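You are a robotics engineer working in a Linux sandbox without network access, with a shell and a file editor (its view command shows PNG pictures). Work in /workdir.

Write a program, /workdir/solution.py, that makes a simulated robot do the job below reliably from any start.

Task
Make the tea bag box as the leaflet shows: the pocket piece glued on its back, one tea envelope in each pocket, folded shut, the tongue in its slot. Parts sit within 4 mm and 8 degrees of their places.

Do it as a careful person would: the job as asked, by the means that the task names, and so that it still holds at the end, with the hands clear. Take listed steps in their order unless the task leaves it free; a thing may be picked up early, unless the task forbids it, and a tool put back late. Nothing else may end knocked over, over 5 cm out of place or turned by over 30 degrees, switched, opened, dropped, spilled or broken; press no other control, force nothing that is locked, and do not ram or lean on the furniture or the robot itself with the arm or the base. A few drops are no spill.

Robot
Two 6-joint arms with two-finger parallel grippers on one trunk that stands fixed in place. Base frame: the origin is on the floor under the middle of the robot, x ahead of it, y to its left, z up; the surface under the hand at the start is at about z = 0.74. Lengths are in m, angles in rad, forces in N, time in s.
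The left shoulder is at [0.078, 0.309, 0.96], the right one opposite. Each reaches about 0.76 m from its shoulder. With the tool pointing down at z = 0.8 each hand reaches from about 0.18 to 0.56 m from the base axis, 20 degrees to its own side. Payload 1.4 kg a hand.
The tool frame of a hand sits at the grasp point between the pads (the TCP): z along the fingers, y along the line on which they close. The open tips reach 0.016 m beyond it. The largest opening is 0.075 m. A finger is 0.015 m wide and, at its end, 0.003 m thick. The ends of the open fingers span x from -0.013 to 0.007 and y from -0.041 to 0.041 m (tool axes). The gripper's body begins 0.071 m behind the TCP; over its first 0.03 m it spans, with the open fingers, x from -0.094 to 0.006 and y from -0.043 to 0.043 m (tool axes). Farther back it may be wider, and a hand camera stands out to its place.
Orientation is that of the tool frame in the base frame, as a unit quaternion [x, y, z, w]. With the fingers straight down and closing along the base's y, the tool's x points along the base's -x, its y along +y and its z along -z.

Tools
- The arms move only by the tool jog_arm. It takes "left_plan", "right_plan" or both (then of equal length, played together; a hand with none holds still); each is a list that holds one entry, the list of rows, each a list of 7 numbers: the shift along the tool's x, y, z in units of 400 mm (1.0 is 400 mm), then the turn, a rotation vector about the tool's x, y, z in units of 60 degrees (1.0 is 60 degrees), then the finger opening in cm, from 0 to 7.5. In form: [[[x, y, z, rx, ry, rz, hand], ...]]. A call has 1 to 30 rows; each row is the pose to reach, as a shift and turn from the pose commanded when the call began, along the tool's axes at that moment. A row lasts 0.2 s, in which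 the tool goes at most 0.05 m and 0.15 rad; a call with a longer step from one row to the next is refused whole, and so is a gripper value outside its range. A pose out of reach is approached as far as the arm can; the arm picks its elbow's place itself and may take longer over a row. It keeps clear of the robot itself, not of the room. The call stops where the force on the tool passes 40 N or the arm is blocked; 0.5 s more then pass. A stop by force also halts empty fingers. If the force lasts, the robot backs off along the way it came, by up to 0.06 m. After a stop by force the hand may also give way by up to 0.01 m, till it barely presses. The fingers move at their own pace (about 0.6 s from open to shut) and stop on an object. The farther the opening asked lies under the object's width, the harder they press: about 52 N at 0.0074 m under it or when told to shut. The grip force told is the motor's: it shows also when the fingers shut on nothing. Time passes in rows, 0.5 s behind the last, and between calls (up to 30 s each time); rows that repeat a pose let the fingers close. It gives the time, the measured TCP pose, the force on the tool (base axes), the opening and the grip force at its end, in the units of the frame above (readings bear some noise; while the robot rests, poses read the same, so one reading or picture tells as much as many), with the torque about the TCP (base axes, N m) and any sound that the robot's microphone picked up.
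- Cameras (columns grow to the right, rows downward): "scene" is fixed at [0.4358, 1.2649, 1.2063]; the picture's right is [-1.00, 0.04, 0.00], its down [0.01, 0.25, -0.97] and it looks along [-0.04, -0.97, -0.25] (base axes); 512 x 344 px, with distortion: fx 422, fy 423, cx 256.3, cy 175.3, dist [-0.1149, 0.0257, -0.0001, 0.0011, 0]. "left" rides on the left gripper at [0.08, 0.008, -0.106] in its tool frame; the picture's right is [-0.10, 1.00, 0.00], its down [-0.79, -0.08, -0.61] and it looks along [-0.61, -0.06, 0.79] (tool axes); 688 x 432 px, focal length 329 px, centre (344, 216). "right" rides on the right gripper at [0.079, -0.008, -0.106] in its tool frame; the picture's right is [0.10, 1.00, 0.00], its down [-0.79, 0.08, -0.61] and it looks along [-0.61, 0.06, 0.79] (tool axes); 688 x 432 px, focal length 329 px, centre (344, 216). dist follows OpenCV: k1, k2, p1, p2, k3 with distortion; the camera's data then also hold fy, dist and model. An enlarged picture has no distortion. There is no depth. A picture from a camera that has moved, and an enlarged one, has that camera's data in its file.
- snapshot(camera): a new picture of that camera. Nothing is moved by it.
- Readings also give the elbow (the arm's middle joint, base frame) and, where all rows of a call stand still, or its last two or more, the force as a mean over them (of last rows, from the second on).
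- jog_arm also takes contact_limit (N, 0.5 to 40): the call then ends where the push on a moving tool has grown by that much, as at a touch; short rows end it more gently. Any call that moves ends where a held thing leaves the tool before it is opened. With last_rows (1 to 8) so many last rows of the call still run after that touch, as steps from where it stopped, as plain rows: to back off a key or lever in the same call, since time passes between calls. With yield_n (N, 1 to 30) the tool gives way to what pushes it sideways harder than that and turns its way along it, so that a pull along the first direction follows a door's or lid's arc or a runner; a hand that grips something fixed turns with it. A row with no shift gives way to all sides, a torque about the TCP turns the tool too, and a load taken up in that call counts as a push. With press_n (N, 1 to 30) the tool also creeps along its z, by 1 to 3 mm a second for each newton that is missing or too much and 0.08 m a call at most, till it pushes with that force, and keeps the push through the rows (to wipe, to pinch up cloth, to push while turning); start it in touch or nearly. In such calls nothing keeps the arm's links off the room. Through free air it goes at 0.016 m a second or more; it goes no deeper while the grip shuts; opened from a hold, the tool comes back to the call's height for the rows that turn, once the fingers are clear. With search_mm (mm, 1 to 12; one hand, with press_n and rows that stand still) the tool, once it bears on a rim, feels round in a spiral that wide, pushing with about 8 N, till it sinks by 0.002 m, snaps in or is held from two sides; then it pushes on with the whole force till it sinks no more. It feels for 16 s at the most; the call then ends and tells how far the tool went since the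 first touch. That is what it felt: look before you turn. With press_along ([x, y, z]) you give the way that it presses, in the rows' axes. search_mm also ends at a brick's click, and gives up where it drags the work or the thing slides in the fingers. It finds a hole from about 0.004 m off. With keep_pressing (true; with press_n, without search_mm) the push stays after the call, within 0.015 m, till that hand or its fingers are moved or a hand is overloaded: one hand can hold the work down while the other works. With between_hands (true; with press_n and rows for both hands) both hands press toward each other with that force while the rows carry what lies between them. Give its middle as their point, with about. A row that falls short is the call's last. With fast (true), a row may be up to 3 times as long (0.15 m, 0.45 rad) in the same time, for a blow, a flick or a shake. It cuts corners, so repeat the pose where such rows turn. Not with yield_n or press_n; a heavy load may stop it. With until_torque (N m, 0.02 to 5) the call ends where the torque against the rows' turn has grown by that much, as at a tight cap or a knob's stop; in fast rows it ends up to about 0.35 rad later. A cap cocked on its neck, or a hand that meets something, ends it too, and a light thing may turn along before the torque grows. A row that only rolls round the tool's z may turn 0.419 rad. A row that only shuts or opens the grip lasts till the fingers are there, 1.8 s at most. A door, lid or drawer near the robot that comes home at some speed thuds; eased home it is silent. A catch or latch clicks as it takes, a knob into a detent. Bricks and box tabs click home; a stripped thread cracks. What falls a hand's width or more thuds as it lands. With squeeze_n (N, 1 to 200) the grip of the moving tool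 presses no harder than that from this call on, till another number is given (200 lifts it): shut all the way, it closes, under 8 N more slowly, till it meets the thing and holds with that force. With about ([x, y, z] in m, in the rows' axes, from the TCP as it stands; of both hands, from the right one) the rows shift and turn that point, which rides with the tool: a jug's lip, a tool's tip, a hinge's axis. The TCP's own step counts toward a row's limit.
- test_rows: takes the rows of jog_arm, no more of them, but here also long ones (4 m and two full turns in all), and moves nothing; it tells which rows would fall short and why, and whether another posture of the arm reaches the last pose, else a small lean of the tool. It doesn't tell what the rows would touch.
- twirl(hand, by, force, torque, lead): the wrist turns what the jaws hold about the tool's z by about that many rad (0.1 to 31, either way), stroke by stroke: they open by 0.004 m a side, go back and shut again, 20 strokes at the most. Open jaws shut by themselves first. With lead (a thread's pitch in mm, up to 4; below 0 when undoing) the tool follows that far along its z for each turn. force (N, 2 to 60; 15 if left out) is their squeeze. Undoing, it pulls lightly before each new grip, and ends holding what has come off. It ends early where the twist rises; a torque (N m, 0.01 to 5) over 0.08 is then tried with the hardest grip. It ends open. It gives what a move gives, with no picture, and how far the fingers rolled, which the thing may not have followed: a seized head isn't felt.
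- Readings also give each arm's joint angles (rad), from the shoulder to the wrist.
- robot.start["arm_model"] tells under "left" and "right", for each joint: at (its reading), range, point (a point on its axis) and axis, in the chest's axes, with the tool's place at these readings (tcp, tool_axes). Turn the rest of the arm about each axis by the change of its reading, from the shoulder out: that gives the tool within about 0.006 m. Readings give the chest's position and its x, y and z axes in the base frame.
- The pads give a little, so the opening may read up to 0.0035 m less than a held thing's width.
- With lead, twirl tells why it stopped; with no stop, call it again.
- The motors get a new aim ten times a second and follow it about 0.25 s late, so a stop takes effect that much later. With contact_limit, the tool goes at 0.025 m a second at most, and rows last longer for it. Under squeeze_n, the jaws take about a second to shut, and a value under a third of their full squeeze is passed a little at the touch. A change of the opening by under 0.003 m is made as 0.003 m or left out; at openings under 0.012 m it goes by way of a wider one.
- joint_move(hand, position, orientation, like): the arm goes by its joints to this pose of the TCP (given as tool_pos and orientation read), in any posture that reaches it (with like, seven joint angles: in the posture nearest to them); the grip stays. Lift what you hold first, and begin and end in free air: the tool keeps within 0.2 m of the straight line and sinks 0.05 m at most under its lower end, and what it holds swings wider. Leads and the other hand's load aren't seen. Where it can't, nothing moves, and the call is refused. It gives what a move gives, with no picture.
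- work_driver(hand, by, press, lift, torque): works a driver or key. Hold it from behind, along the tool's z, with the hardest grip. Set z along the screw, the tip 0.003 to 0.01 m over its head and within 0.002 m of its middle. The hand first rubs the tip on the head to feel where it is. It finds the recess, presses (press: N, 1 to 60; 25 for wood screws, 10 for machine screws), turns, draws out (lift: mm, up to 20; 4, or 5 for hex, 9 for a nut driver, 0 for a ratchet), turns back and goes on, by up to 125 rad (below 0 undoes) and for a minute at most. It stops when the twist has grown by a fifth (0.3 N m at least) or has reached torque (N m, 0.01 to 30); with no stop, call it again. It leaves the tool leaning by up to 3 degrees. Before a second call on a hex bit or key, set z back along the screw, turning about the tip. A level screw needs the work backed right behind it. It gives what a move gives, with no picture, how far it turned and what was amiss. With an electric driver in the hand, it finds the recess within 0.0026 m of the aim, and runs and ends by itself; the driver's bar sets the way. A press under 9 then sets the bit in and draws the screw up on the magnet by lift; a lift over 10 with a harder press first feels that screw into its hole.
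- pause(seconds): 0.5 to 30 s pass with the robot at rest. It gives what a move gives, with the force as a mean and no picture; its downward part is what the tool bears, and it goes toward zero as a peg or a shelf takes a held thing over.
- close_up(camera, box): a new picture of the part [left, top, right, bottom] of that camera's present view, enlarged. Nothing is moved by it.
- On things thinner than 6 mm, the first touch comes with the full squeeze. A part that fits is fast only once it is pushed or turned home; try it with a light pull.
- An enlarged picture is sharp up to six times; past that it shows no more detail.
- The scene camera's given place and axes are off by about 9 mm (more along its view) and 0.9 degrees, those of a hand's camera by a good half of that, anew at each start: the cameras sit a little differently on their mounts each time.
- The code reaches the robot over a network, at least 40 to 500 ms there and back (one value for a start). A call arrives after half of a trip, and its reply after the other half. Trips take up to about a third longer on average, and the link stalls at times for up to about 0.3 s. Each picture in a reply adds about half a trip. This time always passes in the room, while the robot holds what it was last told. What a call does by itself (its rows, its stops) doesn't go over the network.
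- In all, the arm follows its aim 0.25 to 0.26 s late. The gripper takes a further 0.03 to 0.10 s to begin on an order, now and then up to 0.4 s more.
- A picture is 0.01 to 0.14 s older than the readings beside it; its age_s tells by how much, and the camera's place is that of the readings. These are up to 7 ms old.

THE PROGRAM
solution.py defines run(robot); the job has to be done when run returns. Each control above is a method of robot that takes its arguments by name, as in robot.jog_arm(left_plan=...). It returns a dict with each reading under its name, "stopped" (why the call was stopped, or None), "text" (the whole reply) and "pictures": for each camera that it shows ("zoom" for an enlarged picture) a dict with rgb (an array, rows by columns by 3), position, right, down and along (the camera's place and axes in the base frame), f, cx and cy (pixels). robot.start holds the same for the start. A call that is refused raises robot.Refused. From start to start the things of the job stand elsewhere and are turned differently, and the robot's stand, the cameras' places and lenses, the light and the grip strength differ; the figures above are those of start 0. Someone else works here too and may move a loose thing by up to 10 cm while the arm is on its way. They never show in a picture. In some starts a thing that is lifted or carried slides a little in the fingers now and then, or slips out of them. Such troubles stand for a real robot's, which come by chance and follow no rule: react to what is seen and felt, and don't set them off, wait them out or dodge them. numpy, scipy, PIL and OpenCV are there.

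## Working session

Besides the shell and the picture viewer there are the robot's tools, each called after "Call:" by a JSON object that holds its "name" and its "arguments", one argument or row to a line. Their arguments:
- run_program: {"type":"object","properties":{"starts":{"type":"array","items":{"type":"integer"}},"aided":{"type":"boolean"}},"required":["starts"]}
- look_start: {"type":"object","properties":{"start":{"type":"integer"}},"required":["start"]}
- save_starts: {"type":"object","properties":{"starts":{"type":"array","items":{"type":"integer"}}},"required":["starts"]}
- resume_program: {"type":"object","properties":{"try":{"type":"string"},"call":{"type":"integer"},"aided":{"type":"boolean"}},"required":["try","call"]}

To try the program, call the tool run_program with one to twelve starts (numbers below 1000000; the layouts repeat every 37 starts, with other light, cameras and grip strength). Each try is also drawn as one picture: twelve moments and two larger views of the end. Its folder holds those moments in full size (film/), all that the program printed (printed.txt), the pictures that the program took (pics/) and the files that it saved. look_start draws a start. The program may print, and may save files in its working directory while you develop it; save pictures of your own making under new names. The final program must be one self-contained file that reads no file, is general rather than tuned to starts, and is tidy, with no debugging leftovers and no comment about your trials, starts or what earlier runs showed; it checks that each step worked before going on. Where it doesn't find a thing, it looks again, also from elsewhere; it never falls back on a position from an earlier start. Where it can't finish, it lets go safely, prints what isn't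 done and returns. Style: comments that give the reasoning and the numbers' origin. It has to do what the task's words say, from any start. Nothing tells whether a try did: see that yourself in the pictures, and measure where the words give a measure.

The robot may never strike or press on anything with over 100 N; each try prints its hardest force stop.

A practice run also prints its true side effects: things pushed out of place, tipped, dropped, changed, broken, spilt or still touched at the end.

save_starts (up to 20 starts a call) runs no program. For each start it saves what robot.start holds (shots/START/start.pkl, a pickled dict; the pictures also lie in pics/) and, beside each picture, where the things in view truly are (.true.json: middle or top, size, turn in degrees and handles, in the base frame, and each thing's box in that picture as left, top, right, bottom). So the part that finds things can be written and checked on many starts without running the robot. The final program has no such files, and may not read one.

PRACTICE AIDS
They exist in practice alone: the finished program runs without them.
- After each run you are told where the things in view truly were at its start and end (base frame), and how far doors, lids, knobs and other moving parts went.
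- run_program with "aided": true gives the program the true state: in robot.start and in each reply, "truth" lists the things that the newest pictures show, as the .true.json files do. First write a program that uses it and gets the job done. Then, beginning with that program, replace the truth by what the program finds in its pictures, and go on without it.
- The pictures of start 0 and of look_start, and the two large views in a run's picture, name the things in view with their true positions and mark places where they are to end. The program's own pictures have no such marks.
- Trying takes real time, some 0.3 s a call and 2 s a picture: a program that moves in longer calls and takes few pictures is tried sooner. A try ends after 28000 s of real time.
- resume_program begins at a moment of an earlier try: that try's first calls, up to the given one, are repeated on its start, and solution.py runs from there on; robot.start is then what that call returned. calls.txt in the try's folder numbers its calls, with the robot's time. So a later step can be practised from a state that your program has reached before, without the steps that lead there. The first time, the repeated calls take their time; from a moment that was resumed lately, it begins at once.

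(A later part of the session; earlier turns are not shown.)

Call:
{"name": "run_program", "arguments": {
  "starts": [3,5,6,8,9,16],
  "aided": true
}}

```text
start 3: the program ran to its end; ended at 1408 s after 1037 calls; force stops 0; side effects: none; picture: runs/083_start3/film.png
truly, at the start (base frame, m): tea bag box middle [0.497, 0.048, 0.741], turned -164.0 degrees; pleated pocket piece middle [0.431, 0.317, 0.792], turned -71.0 degrees; tea envelope middle [0.573, -0.21, 0.782], turned -97.0 degrees; tea envelope middle [0.395, -0.188, 0.782], turned -97.0 degrees; tea envelope middle [0.484, -0.199, 0.782], turned -97.0 degrees; sachet board middle [0.484, -0.199, 0.753], turned -97.0 degrees; tea bag box front middle [0.462, 0.172, 0.741], turned to 0.0 degrees (shut 90.0, open 0.0); tea bag box bottom middle [0.479, 0.111, 0.741], turned to 0.0 degrees (shut 90.0, open 0.0); tea bag box tongue middle [0.53, -0.068, 0.741], turned to 0.0 degrees (shut 90.0, open 0.0); tea bag box flap middle [0.524, -0.049, 0.741], turned to 0.0 degrees (shut 90.0, open 0.0); tea bag box top middle [0.515, -0.015, 0.741], turned to 0.0 degrees (shut 90.0, open 0.0); glue board middle [0.486, 0.335, 0.765], turned -71.0 degrees; craft glue middle [0.566, 0.362, 0.814], turned -71.0 degrees
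truly, at the end (base frame, m): tea bag box middle [0.293, 0.092, 0.741], turned -179.0 degrees; pleated pocket piece middle [0.293, 0.092, 0.759], turned -179.0 degrees; tea envelope middle [0.294, 0.101, 0.763], turned -179.0 degrees; tea bag box bottom middle [0.292, 0.138, 0.76], turned to 90.6 degrees (shut 90.0, open 0.0); tea bag box front middle [0.293, 0.093, 0.778], turned to 90.2 degrees (shut 90.0, open 0.0); tea bag box tongue middle [0.293, 0.077, 0.775], turned to 93.6 degrees (shut 90.0, open 0.0); glue board middle [0.486, 0.335, 0.765], turned -72.0 degrees; tea bag box flap middle [0.293, 0.062, 0.78], turned to 90.4 degrees (shut 90.0, open 0.0); craft glue middle [0.566, 0.362, 0.814], turned -72.0 degrees; sachet board middle [0.484, -0.199, 0.753], turned -97.0 degrees; tea bag box top middle [0.293, 0.047, 0.761], turned to 91.8 degrees (shut 90.0, open 0.0)
truly, parts that move: tea bag box front turns from 90 (shut) to 0 (open) degrees: 0 at the start, 0 to 90.2 on the way, 90.2 at the end; tea bag box bottom turns from 90 (shut) to 0 (open) degrees: 0 at the start, -0.1 to 90.8 on the way, 90.6 at the end; tea bag box tongue turns from 90 (shut) to 0 (open) degrees: 0 at the start, 0 to 170.6 on the way, 93.6 at the end; tea bag box flap turns from 90 (shut) to 0 (open) degrees: 0 at the start, -0.9 to 90.4 on the way, 90.4 at the end; tea bag box top turns from 90 (shut) to 0 (open) degrees: 0 at the start, 0 to 92.2 on the way, 91.8 at the end
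The box is made.

start 5: the program ran to its end; ended at 1249 s after 989 calls; force stops 0; side effects: none; picture: runs/083_start5/film.png
truly, at the start (base frame, m): tea bag box middle [0.425, 0.023, 0.741], turned -64.0 degrees; pleated pocket piece middle [0.398, 0.274, 0.792], turned -96.0 degrees; tea envelope middle [0.514, -0.203, 0.782], turned -80.0 degrees; tea envelope middle [0.337, -0.236, 0.782], turned -80.0 degrees; tea envelope middle [0.426, -0.22, 0.782], turned -80.0 degrees; tea bag box front middle [0.31, -0.033, 0.741], turned to 0.0 degrees (shut 90.0, open 0.0); tea bag box bottom middle [0.367, -0.005, 0.741], turned to 0.0 degrees (shut 90.0, open 0.0); sachet board middle [0.426, -0.22, 0.753], turned -80.0 degrees; tea bag box top middle [0.485, 0.052, 0.741], turned to 0.0 degrees (shut 90.0, open 0.0); tea bag box flap middle [0.516, 0.067, 0.741], turned to 0.0 degrees (shut 90.0, open 0.0); tea bag box tongue middle [0.533, 0.076, 0.741], turned to 0.0 degrees (shut 90.0, open 0.0); glue board middle [0.455, 0.268, 0.765], turned -96.0 degrees; craft glue middle [0.54, 0.259, 0.814], turned -96.0 degrees; leaflet middle [0.702, -0.046, 0.873], turned -91.0 degrees
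truly, at the end (base frame, m): tea bag box middle [0.31, 0.035, 0.741], turned 180.0 degrees; pleated pocket piece middle [0.31, 0.035, 0.759], turned -180.0 degrees; tea envelope middle [0.311, 0.044, 0.763], turned -180.0 degrees; sachet board middle [0.426, -0.22, 0.753], turned -80.0 degrees; glue board middle [0.455, 0.268, 0.765], turned -96.0 degrees; craft glue middle [0.539, 0.259, 0.814], turned -96.0 degrees; tea bag box bottom middle [0.31, 0.08, 0.76], turned to 90.8 degrees (shut 90.0, open 0.0); tea bag box front middle [0.31, 0.036, 0.778], turned to 90.0 degrees (shut 90.0, open 0.0); tea bag box tongue middle [0.31, 0.019, 0.775], turned to 97.2 degrees (shut 90.0, open 0.0); tea bag box flap middle [0.31, 0.004, 0.78], turned to 90.9 degrees (shut 90.0, open 0.0); tea bag box top middle [0.31, -0.011, 0.761], turned to 91.4 degrees (shut 90.0, open 0.0)
truly, parts that move: tea bag box front turns from 90 (shut) to 0 (open) degrees: 0 at the start, 0 to 90.1 on the way, 90 at the end; tea bag box bottom turns from 90 (shut) to 0 (open) degrees: 0 at the start, 0 to 90.9 on the way, 90.8 at the end; tea bag box top turns from 90 (shut) to 0 (open) degrees: 0 at the start, 0 to 92.1 on the way, 91.4 at the end; tea bag box flap turns from 90 (shut) to 0 (open) degrees: 0 at the start, -0.9 to 90.9 on the way, 90.9 at the end; tea bag box tongue turns from 90 (shut) to 0 (open) degrees: 0 at the start, 0 to 170.9 on the way, 97.2 at the end
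The box is made.

start 6: the program ran to its end; ended at 842 s after 738 calls; force stops 0; side effects: none; picture: runs/083_start6/film.png
truly, at the start (base frame, m): tea bag box middle [0.51, 0.035, 0.741], turned -47.0 degrees; pleated pocket piece middle [0.454, 0.349, 0.792], turned -91.0 degrees; tea envelope middle [0.565, -0.205, 0.782], turned -85.0 degrees; tea envelope middle [0.385, -0.22, 0.782], turned -85.0 degrees; tea envelope middle [0.475, -0.212, 0.782], turned -85.0 degrees; tea bag box bottom middle [0.463, -0.009, 0.741], turned to 0.0 degrees (shut 90.0, open 0.0); tea bag box front middle [0.417, -0.053, 0.741], turned to 0.0 degrees (shut 90.0, open 0.0); tea bag box top middle [0.558, 0.081, 0.741], turned to 0.0 degrees (shut 90.0, open 0.0); tea bag box flap middle [0.583, 0.105, 0.741], turned to 0.0 degrees (shut 90.0, open 0.0); tea bag box tongue middle [0.598, 0.118, 0.741], turned to 0.0 degrees (shut 90.0, open 0.0); glue board middle [0.512, 0.348, 0.765], turned -91.0 degrees; craft glue middle [0.597, 0.346, 0.814], turned -91.0 degrees; sachet board middle [0.475, -0.212, 0.753], turned -85.0 degrees
truly, at the end (base frame, m): tea bag box middle [0.51, 0.035, 0.741], turned -47.0 degrees; pleated pocket piece middle [0.51, 0.036, 0.759], turned -47.0 degrees; tea envelope middle [0.565, -0.205, 0.782], turned -85.0 degrees; tea envelope middle [0.385, -0.22, 0.782], turned -85.0 degrees; tea envelope middle [0.475, -0.212, 0.782], turned -85.0 degrees; sachet board middle [0.475, -0.212, 0.753], turned -85.0 degrees; glue board middle [0.512, 0.348, 0.765], turned -91.0 degrees; craft glue middle [0.596, 0.347, 0.814], turned -92.0 degrees; tea bag box front middle [0.417, -0.053, 0.741], turned to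 -0.0 degrees (shut 90.0, open 0.0); tea bag box bottom middle [0.463, -0.009, 0.741], turned to 0.0 degrees (shut 90.0, open 0.0)
truly, parts that move: tea bag box bottom turns from 90 (shut) to 0 (open) degrees: 0 at the start, 0 to 0 on the way, 0 at the end; tea bag box front turns from 90 (shut) to 0 (open) degrees: 0 at the start, 0 to 0 on the way, -0 at the end; tea bag box top turns from 90 (shut) to 0 (open) degrees: 0 at the start, 0 to 0.1 on the way, 0.1 at the end; tea bag box flap turns from 90 (shut) to 0 (open) degrees: 0 at the start, 0 to 0 on the way, -0 at the end; tea bag box tongue turns from 90 (shut) to 0 (open) degrees: 0 at the start, 0 to 0 on the way, -0 at the end
Trying to put the green envelope in: the left hand was stopped on its way.
Trying to put the green envelope in: the left hand was stopped on its way.
Trying to put the green envelope in: the left hand was stopped on its way.
Trying to put the green envelope in: the left hand was stopped on its way.
Trying to put the green envelope in: the left hand was stopped on its way.
Not done: put the green envelope in; put the yellow envelope in; put the purple envelope in; slide the envelopes home; fold the box shut.

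start 8: the program ran to its end; ended at 1314 s after 1060 calls; force stops 0; side effects: none; picture: runs/083_start8/film.png
truly, at the start (base frame, m): tea bag box middle [0.347, -0.015, 0.741], turned 42.0 degrees; pleated pocket piece middle [0.293, 0.246, 0.792], turned -81.0 degrees; tea envelope middle [0.466, -0.256, 0.782], turned -88.0 degrees; tea envelope middle [0.286, -0.262, 0.782], turned -88.0 degrees; tea envelope middle [0.376, -0.259, 0.782], turned -88.0 degrees; tea bag box top middle [0.303, 0.034, 0.741], turned to 0.0 degrees (shut 90.0, open 0.0); tea bag box flap middle [0.28, 0.06, 0.741], turned to 0.0 degrees (shut 90.0, open 0.0); tea bag box tongue middle [0.267, 0.074, 0.741], turned to 0.0 degrees (shut 90.0, open 0.0); sachet board middle [0.376, -0.259, 0.753], turned -88.0 degrees; craft glue middle [0.434, 0.268, 0.814], turned -81.0 degrees; tea bag box bottom middle [0.391, -0.064, 0.741], turned to 0.0 degrees (shut 90.0, open 0.0); glue board middle [0.35, 0.255, 0.765], turned -81.0 degrees; tea bag box front middle [0.433, -0.111, 0.741], turned to 0.0 degrees (shut 90.0, open 0.0); leaflet middle [0.723, -0.143, 0.873], turned -71.0 degrees
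truly, at the end (base frame, m): tea bag box middle [0.363, 0.003, 0.741], turned -165.0 degrees; pleated pocket piece middle [0.363, 0.003, 0.759], turned -165.0 degrees; tea envelope middle [0.361, 0.012, 0.745], turned -165.0 degrees; tea envelope middle [0.358, 0.011, 0.754], turned -165.0 degrees; tea envelope middle [0.36, 0.011, 0.763], turned -165.0 degrees; craft glue middle [0.434, 0.268, 0.814], turned -81.0 degrees; glue board middle [0.35, 0.255, 0.765], turned -81.0 degrees; sachet board middle [0.376, -0.259, 0.753], turned -88.0 degrees; tea bag box top middle [0.375, -0.041, 0.761], turned to 91.7 degrees (shut 90.0, open 0.0); tea bag box flap middle [0.371, -0.026, 0.78], turned to 90.1 degrees (shut 90.0, open 0.0); tea bag box tongue middle [0.367, -0.012, 0.775], turned to 95.0 degrees (shut 90.0, open 0.0); tea bag box front middle [0.363, 0.004, 0.778], turned to 90.0 degrees (shut 90.0, open 0.0); tea towel middle [0.576, 0.517, 0.761], its own corners [[0.457, 0.588, 0.747], [0.457, 0.432, 0.759], [0.693, 0.446, 0.747], [0.693, 0.587, 0.747]], 32% lying open; linen tray middle [0.575, 0.515, 0.76], turned -90.0 degrees
truly, parts that move: tea bag box top turns from 90 (shut) to 0 (open) degrees: 0 at the start, 0 to 92 on the way, 91.7 at the end; tea bag box flap turns from 90 (shut) to 0 (open) degrees: 0 at the start, -1.4 to 90.1 on the way, 90.1 at the end; tea bag box tongue turns from 90 (shut) to 0 (open) degrees: 0 at the start, 0 to 169.3 on the way, 95 at the end; tea bag box bottom turns from 90 (shut) to 0 (open) degrees: 0 at the start, 0 to 91 on the way, 90.7 at the end; tea bag box front turns from 90 (shut) to 0 (open) degrees: 0 at the start, 0 to 90.8 on the way, 90 at the end
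The box is made.

start 9: the program ran to its end; ended at 816 s after 716 calls; force stops 0; side effects: none; picture: runs/083_start9/film.png
truly, at the start (base frame, m): tea bag box middle [0.388, -0.107, 0.741], turned -68.0 degrees; pleated pocket piece middle [0.327, 0.202, 0.792], turned -71.0 degrees; tea envelope middle [0.475, -0.322, 0.782], turned -82.0 degrees; tea envelope middle [0.296, -0.346, 0.782], turned -82.0 degrees; tea envelope middle [0.386, -0.334, 0.782], turned -82.0 degrees; glue board middle [0.381, 0.22, 0.765], turned -71.0 degrees; sachet board middle [0.386, -0.334, 0.753], turned -82.0 degrees; craft glue middle [0.462, 0.247, 0.814], turned -71.0 degrees; tea bag box front middle [0.268, -0.155, 0.741], turned to 0.0 degrees (shut 90.0, open 0.0); tea bag box bottom middle [0.327, -0.131, 0.741], turned to 0.0 degrees (shut 90.0, open 0.0); tea bag box top middle [0.449, -0.082, 0.741], turned to 0.0 degrees (shut 90.0, open 0.0); tea bag box flap middle [0.481, -0.069, 0.741], turned to 0.0 degrees (shut 90.0, open 0.0); linen tray middle [0.575, 0.465, 0.76], turned -90.0 degrees; tea towel middle [0.576, 0.467, 0.761], its own corners [[0.457, 0.538, 0.747], [0.457, 0.382, 0.759], [0.693, 0.396, 0.747], [0.693, 0.537, 0.747]], 32% lying open; tea bag box tongue middle [0.499, -0.062, 0.741], turned to 0.0 degrees (shut 90.0, open 0.0)
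truly, at the end (base frame, m): tea bag box middle [0.359, -0.128, 0.741], turned -81.0 degrees; pleated pocket piece middle [0.364, -0.067, 0.759], turned 172.0 degrees; tea envelope middle [0.475, -0.322, 0.782], turned -82.0 degrees; tea envelope middle [0.296, -0.346, 0.782], turned -82.0 degrees; tea envelope middle [0.386, -0.334, 0.782], turned -82.0 degrees; craft glue middle [0.461, 0.247, 0.814], turned -71.0 degrees; sachet board middle [0.386, -0.334, 0.753], turned -82.0 degrees; glue board middle [0.381, 0.22, 0.765], turned -71.0 degrees; tea bag box front middle [0.232, -0.147, 0.741], turned to 0.0 degrees (shut 90.0, open 0.0); tea bag box bottom middle [0.295, -0.137, 0.741], turned to 0.0 degrees (shut 90.0, open 0.0); tea bag box top middle [0.425, -0.118, 0.741], turned to 0.2 degrees (shut 90.0, open 0.0); tea bag box flap middle [0.459, -0.113, 0.741], turned to -0.0 degrees (shut 90.0, open 0.0); tea bag box tongue middle [0.478, -0.11, 0.741], turned to -0.0 degrees (shut 90.0, open 0.0); tea towel middle [0.576, 0.467, 0.761], its own corners [[0.457, 0.538, 0.747], [0.457, 0.382, 0.759], [0.693, 0.396, 0.747], [0.693, 0.537, 0.747]], 32% lying open; linen tray middle [0.575, 0.465, 0.76], turned -90.0 degrees
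truly, parts that move: tea bag box front turns from 90 (shut) to 0 (open) degrees: 0 at the start, 0 to 0.2 on the way, 0 at the end; tea bag box bottom turns from 90 (shut) to 0 (open) degrees: 0 at the start, -0.1 to 0.1 on the way, 0 at the end; tea bag box top turns from 90 (shut) to 0 (open) degrees: 0 at the start, 0 to 0.2 on the way, 0.2 at the end; tea bag box flap turns from 90 (shut) to 0 (open) degrees: 0 at the start, 0 to 0 on the way, -0 at the end; tea bag box tongue turns from 90 (shut) to 0 (open) degrees: 0 at the start, 0 to 0 on the way, -0 at the end
Trying to set the pocket piece on the back: the piece is not to be made out from the side.
Trying to put the green envelope in: the box is not to be made out in the hand.
Trying to put the green envelope in: the box is not to be made out in the hand.
Trying to put the green envelope in: the box is not to be made out in the hand.
Trying to put the green envelope in: the box is not to be made out in the hand.
Trying to put the green envelope in: the box is not to be made out in the hand.
Not done: put the green envelope in; put the yellow envelope in; put the purple envelope in; slide the envelopes home; fold the box shut.

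start 16: the program ran to its end; ended at 483 s after 356 calls; force stops 0; side effects: cozy pockets on the floor; picture: runs/083_start16/film.png
truly, at the start (base frame, m): tea bag box middle [0.474, -0.082, 0.741], turned 53.0 degrees; pleated pocket piece middle [0.413, 0.212, 0.792], turned -66.0 degrees; tea envelope middle [0.583, -0.325, 0.782], turned -83.0 degrees; tea envelope middle [0.405, -0.346, 0.782], turned -83.0 degrees; tea envelope middle [0.494, -0.335, 0.782], turned -83.0 degrees; craft glue middle [0.543, 0.271, 0.814], turned -66.0 degrees; glue board middle [0.466, 0.236, 0.765], turned -66.0 degrees; sachet board middle [0.494, -0.335, 0.753], turned -83.0 degrees; tea towel middle [0.676, 0.467, 0.761], its own corners [[0.557, 0.538, 0.747], [0.557, 0.382, 0.759], [0.793, 0.396, 0.747], [0.793, 0.537, 0.747]], 32% lying open; linen tray middle [0.675, 0.465, 0.76], turned -90.0 degrees
truly, at the end (base frame, m): tea bag box middle [0.437, -0.051, 0.741], turned 61.0 degrees; tea envelope middle [0.583, -0.325, 0.782], turned -83.0 degrees; tea envelope middle [0.405, -0.346, 0.782], turned -83.0 degrees; tea envelope middle [0.494, -0.335, 0.782], turned -83.0 degrees; craft glue middle [0.543, 0.271, 0.814], turned -66.0 degrees; glue board middle [0.466, 0.236, 0.765], turned -66.0 degrees; sachet board middle [0.494, -0.335, 0.753], turned -83.0 degrees; tea bag box tongue middle [0.332, 0.008, 0.741], turned to 0.0 degrees (shut 90.0, open 0.0); tea bag box top middle [0.38, -0.019, 0.741], turned to -0.0 degrees (shut 90.0, open 0.0); tea bag box bottom middle [0.494, -0.083, 0.741], turned to 0.0 degrees (shut 90.0, open 0.0); tea bag box flap middle [0.349, -0.002, 0.741], turned to 0.0 degrees (shut 90.0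, open 0.0); tea bag box front middle [0.549, -0.114, 0.741], turned to 0.0 degrees (shut 90.0, open 0.0)
truly, parts that move: tea bag box tongue turns from 90 (shut) to 0 (open) degrees: 0 at the start, 0 to 0 on the way, 0 at the end; tea bag box flap turns from 90 (shut) to 0 (open) degrees: 0 at the start, 0 to 0 on the way, 0 at the end; tea bag box top turns from 90 (shut) to 0 (open) degrees: 0 at the start, 0 to 0 on the way, -0 at the end; tea bag box front turns from 90 (shut) to 0 (open) degrees: 0 at the start, 0 to 0.1 on the way, 0 at the end; tea bag box bottom turns from 90 (shut) to 0 (open) degrees: 0 at the start, 0 to 0 on the way, 0 at the end
Trying to lay the pocket piece ready: the piece is not where it was.
Trying to lay the pocket piece ready: no room to take the piece.
Trying to lay the pocket piece ready: no room to take the piece.
Trying to lay the pocket piece ready: no room to take the piece.
Trying to lay the pocket piece ready: no room to take the piece.
Not done: lay the pocket piece ready; spread the glue; set the pocket piece on the back; put the green envelope in; put the yellow envelope in; put the purple envelope in; slide the envelopes home; fold the box shut.
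```

```bash
cd /workdir && ls && wc -l src/* && ./o 083_start6 220 | head -120
```

```text
build.py
dev0.py
devkit.py
dry.py
e1.py
e2.py
e3.py
ed.py
exp
kin.py
m1.py
m1b.py
m2.py
m3.py
m30.py
m31.py
m32.py
m33.py
m34.py
m4.py
m5.py
mont.py
o
pics
runs
s
shots
solution.py
src
src_ctx10_a
src_ctx11_a
src_ctx12_a
src_ctx13_a
src_ctx9_a
start0
t1.py
t10.py
t11.py
t12.py
t13.py
t14.py
t15.py
t16.py
t17.py
t2.py
t20.py
t21.py
t22.py
t23.py
t24.py
t25.py
t26.py
t27.py
t28.py
t29.py
t3.py
t30.py
t31.py
t32.py
t33.py
t34.py
t35.py
t36.py
t4.py
t40.py
t41.py
t42.py
t43.py
t44.py
t45.py
t46.py
t47.py
t48.py
t49.py
t5.py
t50.py
t51.py
t52.py
t53.py
t54.py
t55.py
t56.py
t57.py
t58.py
t59.py
t6.py
t60.py
t61.py
t62.py
t63.py
t64.py
t65.py
t66.py
t67.py
t7.py
t70.py
t71.py
t72.py
t73.py
t74.py
t75.py
t76.py
t77.py
t8.py
t9.py
tk
vis0.py
   137 src/a_geom.py
   122 src/b_shapes.py
   289 src/c_eyes.py
   207 src/d_arm.py
   125 src/e_room.py
   308 src/f_survey.py
   214 src/g_handle.py
   304 src/h_glue.py
    96 src/i_box.py
    97 src/j_fill.py
   336 src/k_fold.py
    85 src/l_job.py
  2320 total
/workdir/runs/083_start6
#128 t177 calibrated ([508.8  26.9 741.5] mm, [  -0.    -0.  -136.7] deg) [ 0.68 0.88 17.6 ] [ 0. 0. 0.01 -0.26] [-0.03 0.03 0.25 -0.16]
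#151 t207 DONE find the things box=[510.  35. 741.]/-47.0/0 piece=[454. 349. 792.]/-91.0/90 envelope=[ 565. -205.  782.]/-85.0/90 envelope=[ 385. -220.  782.]/-85.0/90 envelope=[ 475. -212.  782.]/-85.0/90 glue=[597. 346
#151 t207 == checkpoint s1
#172 t228   shut on piece 0.0675 8.1 [-0.6 0.4 0.1]
#173 t230   lay ([318.6 189.5 740. ] mm, [ 0.   0.  71.1] deg) 5
#176 t237   held piece 0.9753 ([-20.3  -0.6  19.1] mm, [-164.5    0.1  -72.6] deg) [ 0.34 -0.55 -2.75] [-0.06 -3.05 -0.02]
#181 t244 DONE lay the pocket piece ready box=[510.  35. 741.]/-47.0/0 piece=[321. 193. 758.]/162.0/0 envelope=[ 565. -205.  782.]/-85.0/90 envelope=[ 385. -220.  782.]/-85.0/90 envelope=[ 475. -212.  782.]/-85.0/90 glue
#181 t244 == checkpoint s2
#214 t278   shut on bottle 0.0285 26.7 [3.1 0.1 2.4]
#222 t285   held bottle 0.733 ([43.   0.  75.2] mm, [   0.1 -150.1    0.5] deg) [-0.15 0.02 2.22] [-0.45 -0.17 0.22]
#232 t296   drop 7.5 7.3501 0.0 [ 0.3 -0.8 1. ]
#235 t298   drop 6.3 6.9511 0.0 [-1.6 0.3 -0.2]
#238 t300   drop 5.1 5.0664 0.0 [-1.3 -0.1 -0.3]
#241 t302   drop 3.9 3.8618 0.0083 [ 0.7 0. -0.2]
#244 t304   drop 2.7 2.6618 0.5289 [-0.5 -0.3 -0.1]
#251 t311   bead 1.6618 [ 3.5 -1.9 -0.8]
#262 t321   drop 7.5 7.815 0.0 [-1.6 1.6 -0.8]
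#265 t323   drop 6.3 5.7224 0.0 [-2.8 1.3 -1.1]
#268 t325   drop 5.1 5.3232 0.0 [-1. 0.8 0.5]
#271 t327   drop 3.9 4.0225 0.4876 [0.6 0.5 1.2]
#278 t334   bead 3.0728 [ 3.1 -1.6 -1.2]
#311 t364   home [0. 0. 0.] [-0.54 -0.68 -1.96] [0.5 0.3 6.3]
#318 t373   dots [1. 1. 0. 0. 0.]
#318 t373 DONE spread the glue box=[510.  35. 741.]/-47.0/0 piece=[321. 193. 758.]/162.0/0 envelope=[ 565. -205.  782.]/-85.0/90 envelope=[ 385. -220.  782.]/-85.0/90 envelope=[ 475. -212.  782.]/-85.0/90 glue=[596. 347.
#318 t373 == checkpoint s3
#333 t390   shut on piece 0.0678 8.9 [1. 0.3 3.7]
#337 t394   held piece 0.9061 ([-4.  -0.2 26. ] mm, [177.1  -0.  -28.7] deg) [-1.3 -0.2 0.81] [-0.75 -0.61 -0.12]
#338 t394   gauge [0.87 0.81] [-0.35 -0.26 0.6 ] [ 0.05 -0.18 0.19]
#347 t409   blank 0.9911 [ 0.96 -0.25 0.19]
#353 t411   across 1.0 [0.84] [-1.28 2.8 25.34] [1.86 0.59] -0.7611 cam [194.59 230.1 188.28]
#358 t416   blank 0.9918 [-2.23 -0.66 -0.62]
#363 t418   across 1.0 [0.84] [2.35 0.71 9.16] [-0.24 0.14] 0.4914 cam [194.38 230. 188.23]
#363 t418   line up 0 [2.03 2.02 2.2 2.21] [2.12 0.71 9.3 ] [ 9.91 8.56 8.69 10.04]
#370 t426   blank 0.9683 [-0.09 -0.11 0.1 ]
#376 t429   across 1.0 [0.8] [ 0.41 -0.23 7.94] [-0.05 -0.32] 0.0504 cam [194.2 229.9 187.95]
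#376 t429   line up 2 [0.54 0.54 0.17 0.17] [ 0.35 -0.23 7.62] [7.71 7.45 7.54 7.79]
#384 t438   blank 0.992 [0.21 0.03 0.02]
#389 t440   across 1.0 [0.84] [-0.7 0.02 7.09] [0.16 0.3 ] -0.0028 cam [194.05 229.78 187.76]
#389 t440   line up 4 [-0.68 -0.68 -0.41 -0.41] [-0.54 0.02 7.38] [7.36 7.39 7.4 7.38]
#394 t445   blank 1.0 [-0.06 0.12 -0.04]
#399 t446   across 1.0 [0.8] [-0.33 1.21 7.01] [-0.1 0.02] -0.0068 cam [194.01 229.72 187.65]
#399 t446   line up 5 [-0.46 -0.46 -0.39 -0.39] [-0.43 1.21 7.03] [6.9 6.96 7.16 7.1 ]
#406 t455   blank 0.9839 [-0.08 -0.34 0.05]
#411 t456   across 1.0 [0.89] [-0.28 1.38 6.68] [-0.05 -0.03] -0.0612 cam [193.91 229.64 187.51]
#411 t456   line up 7 [-0.24 -0.24 -0.42 -0.42] [-0.33 1.38 6.65] [6.57 6.61 6.72 6.68]
#416 t461   blank 0.9758 [-0.18 0.11 0.05]
#421 t463   across 1.0 [0.82] [-0.04 -1.17 8.42] [-0.14 0.01] 0.0077 cam [193.84 229.6 187.47]
#421 t463   line up 8 [-0.17 -0.17 -0.21 -0.21] [-0.19 -1.17 8.43] [8.4 8.59 8.46 8.27]
#429 t468   across 1.0 [0.98] [-0. -1.17 0. ] [-0.02 -0.04] 0.1025 cam [193.61 229.61 187.79]
#429 t468 PIECE OFFSET aimed [-0.19 -1.17 8.43] camera end 0.1191 dropped ([-0.  -1.2 -0. ] mm, [0.  0.1 0. ] deg)
#429 t468 DONE set the pocket piece on the back box=[510.  35. 741.]/-47.0/0 piece=[510.  36. 759.]/-47.0/0 envelope=[ 565. -205.  782.]/-85.0/90 envelope=[ 385. -220.  782.]/-85.0/90 envelope=[ 475. -212.  782.]/-85.0/9
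#429 t468 == checkpoint s4
#429 t468   places 1.5
#429 t468   box [('left', 3), ('left', 7)] ([317.9  51.4 741.5] mm, [ 0.  0. 69.] deg)
#458 t500   shut on box 0.0678 8.0 [ 2.5 -1.6 2. ]
#460 t503    !! ['stopped in row 7 (left hand): the held thing left the tool; the commanded pose is now the measured one']
#460 t503 TROUBLE put the green envelope in the left hand was stopped on its way box=[510.  35. 741.]/-47.0/0 piece=[510.  36. 759.]/-47.0/0 envelope=[ 565. -205.  782.]/-85.0/90 envelope=[ 385. -220.  782.]/-85.0/90 env
#501 t556   places 1.5
#501 t556   box [('left', 7)] ([317.9  51.4 741.5] mm, [ 0.  0. 69.] deg)
#543 t598   shut on box 0.0665 8.8 [-2. 0.1 1.3]
#545 t601    !! ['stopped in row 4 (left hand): the held thing left the tool; the commanded pose is now the measured one']
#545 t601 TROUBLE put the green envelope in the left hand was stopped on its way box=[510.  35. 741.]/-47.0/0 piece=[510.  36. 759.]/-47.0/0 envelope=[ 565. -205.  782.]/-85.0/90 envelope=[ 385. -220.  782.]/-85.0/90 env
#591 t660   places 1.5
#591 t660   box [('left', 7)] ([317.9  51.4 741.5] mm, [ 0.  0. 69.] deg)
#612 t684   shut on box 0.0665 8.6 [-4.5 3.7 0.6]
#614 t688    !! ['stopped in row 6 (left hand): the held thing left the tool; the commanded pose is now the measured one']
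#614 t688 TROUBLE put the green envelope in the left hand was stopped on its way box=[510.  35. 741.]/-47.0/0 piece=[510.  36. 759.]/-47.0/0 envelope=[ 565. -205.  782.]/-85.0/90 envelope=[ 385. -220.  782.]/-85.0/90 env
#638 t717   places 1.5
#638 t717   box [('left', 7)] ([317.9  51.4 741.5] mm, [ 0.  0. 69.] deg)
#658 t740   shut on box 0.0665 7.9 [ 2.8 -2.2 1.8]
#660 t744    !! ['stopped in row 6 (left hand): the held thing left the tool; the commanded pose is now the measured one']
#660 t744 TROUBLE put the green envelope in the left hand was stopped on its way box=[510.  35. 741.]/-47.0/0 piece=[510.  36. 759.]/-47.0/0 envelope=[ 565. -205.  782.]/-85.0/90 envelope=[ 385. -220.  782.]/-85.0/90 env
#706 t803   places 1.5
#706 t803   box [('left', 7)] ([317.9  51.4 741.5] mm, [ 0.  0. 69.] deg)
#729 t828   shut on box 0.0663 7.4 [-4.2 2.8 0.8]
#731 t832    !! ['stopped in row 4 (left hand): the held thing left the tool; the commanded pose is now the measured one']
#731 t832 TROUBLE put the green envelope in the left hand was stopped on its way box=[510.  35. 741.]/-47.0/0 piece=[510.  36. 759.]/-47.0/0 envelope=[ 565. -205.  782.]/-85.0/90 envelope=[ 385. -220.  782.]/-85.0/90 env
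#738 t842 end cpu 58.1547
```

```bash
cd /workdir && cat src/h_glue.py
```

```text
# ------------------------------------------------------------------------------------------------
# Steps 1 and 2 of the leaflet: the pocket piece is glued on the back panel.
# ------------------------------------------------------------------------------------------------
# Across the pleats from above, with the camera at either end.
TOP_GRIPS = [Pose(vec(12, 0, 22), pointing(yaw, pitch)) for pitch in (0, 15, -15, 28) for yaw in (0, 180)]
# The same for placing the piece: leaning so, the camera sees the blank's far end between the fingers.
PLACING_GRIPS = [Pose(vec(11, 0, 23), pointing(yaw, pitch)) for pitch in (12, 19) for yaw in (0, 180)]
# v of the two beads of glue and of some spare ones; they run from u = -25 to 25, well inside the piece's plate.
BEADS = (-18, 18, 0, -28, 28)


def upright_grip(pitch):
    """Across the standing piece's pleats. Its plate is wider than the open hand, so the fingers'
    slanting edge (47 degrees off their line) has to pass it, by 6 mm."""
    u = max(0.7 * pitch - 29.5, -19.5)
    return grip_at(HEEL, vec(u, 0, max(11, 6 + (u + 44.5) * np.tan(np.radians(47 - pitch)))), 180, pitch - 90)


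class Gluer(Hands):
    def __init__(self, robot):
        super().__init__(robot)
        self.beads, self.spare_beads = list(BEADS[:2]), list(BEADS[2:])       # those that are still to be drawn

    def placing_grips(self, blank):
        """The grips with which the left hand can set the piece on the blank, if that has this pose, and still can
        if the piece turns by 7 degrees between the pads."""
        return [g for g in PLACING_GRIPS if self.room.ease(
            self.left, [(blank @ g @ hinged(TIP, a)).shifted(Z * h) for a in (-7, 7) for h in (0.005, 0.03)] + [blank @ g @ back(0.04)],
            ("box", "table"), 0.075) > 0.3]

    def fetch_blank(self):
        """If the blank is out of the left hand's easy reach, the shut fingertips drag it nearer."""
        footprint = dotted(BLANK.points)

        def tips(pose, u, arm):
            point = pose @ vec(u, 0, 0)
            return grip_at(HEEL, point, heading(point - arm.chain.base), 20)

        for _ in range(4):
            blank = self.where["box"]
            if self.placing_grips(blank):
                return
            shifts = sorted((vec(x, y, 0) for x in range(-160, 161, 20) for y in range(-160, 161, 20)), key=np.linalg.norm)
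            options = [(blank.shifted(d), u, arm) for d in shifts
                       if self.clear_of(blank.shifted(d) @ footprint, ("box",)) > 0.005 and self.placing_grips(blank.shifted(d * 0.75))
                       for u in (65, -66, 115) for arm in self.arms.values()]          # clear of any glue
            goal, u, arm = first_good(options, lambda o: self.room.ease(
                o[2], [tips(p, *o[1:]).shifted(Z * h) for p in (blank, o[0]) for h in (0, 0.05)], ("box", "table"), 0.0), "fetch the blank")
            self.park(self.room.other(arm))
            arm.opening = 0
            self.room.travel(arm, tips(blank, u, arm).shifted(Z * 0.05))
            if self.sight(self.look(arm), "box") < 0.01:
                arm.creep(tips(blank, u, arm).shifted(Z * 0.004), step=0.015)
                arm.press(5, 0.012)
                for share in np.linspace(0, 1, int(np.linalg.norm(goal.p - blank.p) / 0.01) + 2)[1:]:
                    arm.go(tips(blank.shifted((goal.p - blank.p) * share), u, arm).shifted(Z * (arm.goal @ HEEL - blank.p)[2]))
                    arm.press(5, 0.004)
                arm.go(arm.goal.shifted(Z * 0.05))
                self.put("box", goal)
                self.sight(self.close_look(arm, "box"), "box")
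            self.park(arm)
        raise Trouble("the blank cannot be brought within reach")

    def lay_piece(self):
        """The piece stands on its end: it is laid on its back, so that it can be taken from above."""
        self.fetch_blank()
        self.lay_ready("piece", (0.32, 0.2), self.left, self.placing_grips(self.where["box"]),
                       [upright_grip(pitch) for pitch in (45, 40, 35, 30, 25, 20, 16, 12, 8)], TOP_GRIPS)

    def take_bottle(self):
        arm, bottle = self.left, self.where["bottle"]
        ahead = heading(bottle.p - arm.chain.base) - bottle.yaw
        grip = self.approach(arm, "bottle", [Pose(vec(0, 0, 82), pointing(ahead + yaw, pitch))
                                             for yaw in (0, -20, 20, -40) for pitch in (30, 38, 22, 45)], 0.04)
        arm.creep(self.where["bottle"] @ grip, step=0.015)
        arm.settle(0.001)
        # The bottle is round: its frame is turned so that -x faces the camera.
        self.where["bottle"] = Pose(self.where["bottle"].p, about(Z, heading(arm.pose.R[:, 1]) - 90))
        self.put("hole", self.where["bottle"])
        self.close_on(arm, "bottle")
        taken = arm.pose
        arm.creep(arm.goal.shifted(Z * 0.05), step=0.012)
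        self.look_past("bottle", "hole")
        # The way back is the way out, so that the errors of the arm and of the camera cancel.
        self.bottle_home, self.hole_seen = taken @ self.held["bottle"][1], self.where["hole"].p

    def white(self, view, points):
        """The share of these points of the blank at which glue shows."""
        return sample(cv2.dilate(view.mask("white"), np.ones((3, 3), np.uint8)), view.pixels(self.where["box"] @ np.array(points)), 0).mean()

    def count_beads(self):
        view = self.close_look(self.left, "box")
        self.sight(view, "box")
        note("  dots", np.array([self.white(view, [vec(u, v, 1) for u in range(-22, 23, 2)]) for v in BEADS]))  # DEV
        return sum(self.white(view, [vec(u, v, 1) for u in range(-22, 23, 2)]) > 0.5 for v in BEADS)

    def glue(self):
        while True:
            while self.beads:
                if "bottle" not in self.held:
                    self.take_bottle()
                self.draw_bead()
            if "bottle" in self.held:
                self.return_bottle()
            count = self.count_beads()
            if count >= 2 or not self.spare_beads:
                break
            self.beads = [self.spare_beads.pop(0)]
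        if not count:
            raise Trouble("no glue shows on the blank")

    def draw_bead(self):
        """The glue flows where the nozzle is within 4 mm of the card. The nozzle must not press on the card, or the
        blank may stick to the table: so it comes down by steps until a drop shows, and the bead is drawn just below that."""
        arm, v = self.left, self.beads[0]

        def nozzle(u, w):
            return self.tool_for("bottle", Pose(self.where["box"] @ vec(u, v, w), about(Z, ahead)))

        ahead = heading(self.where["box"].p - arm.chain.base)
        for _ in range(4):
            self.room.travel(arm, nozzle(-25, 40))
            if self.look_past("bottle", "box") < 0.01:
                break
        arm.creep(nozzle(-25, 10), step=0.015)
        arm.settle(0.001)
        del self.beads[0]
        heights = [10]
        for w in np.arange(7.5, -5, -1.2):
            arm.creep(nozzle(-25, w))
            view = self.look(arm)
            tip = self.where["box"].inv() @ (arm.pose @ self.held["bottle"][1]).p
            heights.append(tip[2] / MM)
            drop = self.white(view, [tip * (1, 1, 0) + vec(a, b, 0) for a in range(-5, 6) for b in range(-5, 6)])
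            note("  drop", w, heights[-1], drop, arm.force)  # DEV
            if drop > 0.15:
                break
        else:
            raise Trouble("no glue flows")
        w = min(heights[-1], np.mean(heights[-2:]) - 1.6)
        arm.creep(nozzle(-18, w), nozzle(25, w), step=0.008)
        note("  bead", w, arm.force)  # DEV
        arm.go(nozzle(25, 15))

    def return_bottle(self):
        """The cap has 1.3 mm of play in the hole. Where it bears on the rim, 10 mm higher than at home,
        places round about are tried."""
        arm = self.left

        def home():
            moved = (self.where["hole"].p - self.hole_seen) * (1, 1, 0)
            raised = max(0, self.hole_seen[2] - self.bottle_home.p[2])      # it may have slid as it was lifted
            return self.bottle_home.shifted(moved * (np.linalg.norm(moved) > 0.004) + Z * raised)

        for _ in range(5):
            self.room.travel(arm, self.tool_for("bottle", home().shifted(Z * 0.045)))
            arm.settle()
            if self.look_past("bottle", "hole") < 0.003:
                break
        for offset in [np.zeros(3)] + [about(Z, a) @ vec(r, 0, 0) for r in (2, 4) for a in range(0, 360, 45)]:
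            arm.creep(self.tool_for("bottle", home().shifted(offset + Z * 0.013)), step=0.008)
            arm.settle()
            arm.press(2, 0.02)
            short = (arm.pose @ self.held["bottle"][1]).p - home().p
            note("  home", offset / MM, short / MM, arm.force)  # DEV
            if short[2] < 0.0045:
                break
            arm.go(arm.goal.shifted(Z * 0.008), step=0.008)
            self.check_held("bottle")
        else:
            raise Trouble("the bottle does not go into its holder")
        self.put("hole", None)
        self.let_go("bottle", self.stance("bottle", arm.pose @ self.held["bottle"][1])[1])
        self.sight(self.look(arm), "bottle")

    def hover(self, name, other, place, stages):
        """Bring a held thing down over its place, place(), by stages (height, tolerance). At each it is
        moved until a picture shows it that near."""
        arm, points = self.arms[self.held[name][0]], self.whole(name)
        self.room.travel(arm, self.tool_for(name, place().shifted(Z * stages[0][0])))
        for height, within in stages:
            for k in range(6):
                arm.creep(self.tool_for(name, place().shifted(Z * height)), step=0.015)
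                arm.settle(within / 3)
                self.look_past(name, other)
                miss = arm.pose @ self.held[name][1] @ points - place().shifted(Z * height) @ points
                note("  hover", height, np.linalg.norm(miss[:, :2], axis=1).mean() / MM, miss.mean(0) / MM)  # DEV
                if np.linalg.norm(miss[:, :2], axis=1).mean() < within * (1 + k / 4):
                    break
            else:
                raise Trouble(f"the {name} cannot be brought to its place")

    def gauge_piece(self):
        """Measure the held piece closely, by the end of its plate that shows against the bare table."""
        arm, view = self.left, self.look(self.left)
        self.check_held("piece", view)
        held, camera = self.held["piece"][1], arm.mount()
        end = 44.5 * np.sign((held.inv() @ camera.p)[0])
        zoom = self.enlarge(view, held @ np.array([vec(end, -39, 0), vec(end, 39, 0), vec(end / 3, 0, 0)]), camera)
        x, shares = fit([(v, shape, "card", lambda x, shape=shape: (held.nudged(x) @ shape.points, camera))
                         for v, shape in ((view, PIECE), (zoom, PLATE))], [0.002] * 3 + [0.02] * 3, ROUGH[1:])
        note("  gauge", shares, x[:3] / MM, np.degrees(x[3:]))  # DEV
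        if shares.min() < 0.3:
            raise Trouble("the piece is not to be made out in the hand")
        self.held["piece"] = (arm.hand, held.nudged(x))

    def gauge_blank(self, view):
        """The same for the blank under the piece. Its creases do not show, so its far end is measured."""
        box = self.where["box"]
        far = (TONGUE_END, -95) if (box.inv() @ view.camera.p)[0] > 0 else (140, FRONT_END)
        zoom = self.enlarge(view, box @ np.array([vec(u, v, 0) for u in far for v in (-40, 40)]))
        views = [self.past(v, "piece") for v in (view, zoom)]
        box = locate(views[:1], BLANK, "card", box, UNMOVED)[0]
        box, share = locate(views, BLANK, "card", box, [0.003] * 3 + [0.015] * 3, ROUGH[1:])
        note("  blank", share, box.minus(self.where["box"])[:3] @ box.R / MM)  # DEV
        if share < 0.6:
            raise Trouble("the blank is not to be made out")
        self.put("box", box)

    def post_watch(self):
        """Set the right hand's camera to look across the blank, as nearly square to it as the arms allow."""
        arm, box = self.right, self.where["box"]
        beside = np.concatenate([self.left.bulk()] + [balls for h in (0, 0.04) for balls in self.left.balls(
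            self.left.joints_for(self.tool_for("piece", box.shifted(Z * h))))]) + vec(0, 0, 0, 35)
        poses = [facing(box @ vec(15, 0, 15), pointing(box.yaw + side + skew, pitch, roll), distance)
                 for skew in (0, 12, -12, 24, -24, 36, -36, 48, -48, 60, -60) for side in (90, -90)
                 for pitch in (33, 24, 42) for distance in (0.3, 0.35, 0.4) for roll in (0, 25, -25)]
        self.room.travel(arm, first_good(poses, lambda p: self.room.ease(arm, [p], beside=beside) / 1.5, "watch the piece"))

    def gauge_across(self, piece):
        """The piece's pose on the blank, put right by the right hand's camera, which has both in one picture. It
        shows the very ways in which the piece can slide between the pads: along the blank, up, and tilting."""
        def placed(x):
            return piece.nudged(np.array((x[0], 0, x[1], 0, x[2], 0)))

        def fitted(view, spread, x=None):
            view, camera = view.without(BLANK, box @ BLANK.points), view.camera
            return fit([(view, PIECE, "card", lambda x: (box @ placed(x) @ PIECE.points, camera))], spread, ROUGH, x=x)

        view, box = self.look(self.right), self.where["box"]
        box = locate([view.without(PIECE, box @ piece @ PIECE.points)], FACE, "face", box, [0.005] * 3 + [0.02] * 3)[0]
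        x = fitted(view, (0.005, 0.005, 0.1))[0]
        points = box @ placed(x) @ PIECE.points
        ends = [self.enlarge(view, box @ FACE.points[part]) for part in (FACE.points[:, 0] < -0.1, FACE.points[:, 0] > 0.16)]
        close = self.enlarge(view, points)
        box, flat = locate([v.without(PIECE, points) for v in (view, close, *ends)], FACE, "face", box, [0.003] * 3 + [0.02] * 3, ROUGH[2:])
        x, shares = fitted(close, (0.005, 0.005, 0.1), x)
        note("  across", flat, shares, piece.p / MM, x[:2] / MM, np.degrees(x[2]), "cam", box.inv() @ view.camera.p / MM)  # DEV
        if flat < 0.6 or shares[0] < 0.4:
            raise Trouble("the piece is not to be made out from the side")
        return placed(x)

    def gauge_both(self):
        """The left hand's camera tells how the blank lies crosswise, and the right one's all the rest."""
        arm = self.left
        if not arm.gripping:
            raise Trouble("the piece has slipped out")
        self.gauge_blank(self.look(arm))
        tool = self.where["box"].inv() @ arm.pose
        self.held["piece"] = (arm.hand, tool.inv() @ self.gauge_across(tool @ self.held["piece"][1]))

    def line_up(self):
        """The plate is only 3 mm shorter than the back panel, and if it lies 1 mm off along the blank, its edge
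        keeps a wing from folding. The arm cannot be set that closely, so it comes down again and again
        until it happens to stop right."""
        arm, corners = self.left, PLATE.points[:4]

        def miss():
            return (self.where["box"].inv() @ arm.pose @ self.held["piece"][1] @ corners - corners) / MM

        for k in range(30):
            arm.alight(self.tool_for("piece", self.where["box"].shifted(Z * 0.007)))
            within = 0.25 + 0.015 * k
            if k % 5 == 4 or np.abs(miss()[:, 0]).max() < within + 0.2:
                self.gauge_both()
                note("  line up", k, miss()[:, 0], miss().mean(0), miss()[:, 2])  # DEV
                if np.all(np.abs(miss() - (0, 0, 6.5)) < (within, 1.5, 2.5)):
                    return
        raise Trouble("the piece cannot be brought to its place")

    def place_piece(self):
        arm = self.left
        self.lay_piece()
        self.take(arm, "piece", self.placing_grips(self.where["box"]))
        aside = first_good([arm.goal.shifted(Z * h) for h in (0.06, 0.04, 0.02)],       # above its own shadow
                           lambda p: self.room.ease(arm, [p]), "raise the piece")
        arm.go(aside, step=0.01)
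        self.gauge_piece()
        for _ in range(4):
            self.room.travel(arm, self.tool_for("piece", self.where["box"].shifted(Z * 0.025)))
            if self.sight(self.past(self.look(arm), "piece"), "box") < 0.01:
                break
        self.post_watch()
        self.gauge_both()
        self.line_up()
        # The glue takes hold within seconds of the first touch, however the piece stands then: so the
        # piece is not pushed into it but let go from these few mm, and falls flat.
        aimed = self.where["box"].inv() @ arm.pose @ self.held["piece"][1]; side = (self.held["piece"][1].inv() @ arm.mount().p)[0]  # DEV
        self.let_go("piece", None, 0.04)
        self.glued = True
        self.put("box", self.stance("box", self.where["box"])[1])
        with contextlib.suppress(Trouble): note("PIECE OFFSET aimed", aimed.p / MM, "camera end", side, "dropped", self.gauge_across(Pose(aimed.p * Y, about(Z, aimed.yaw))))  # DEV
```

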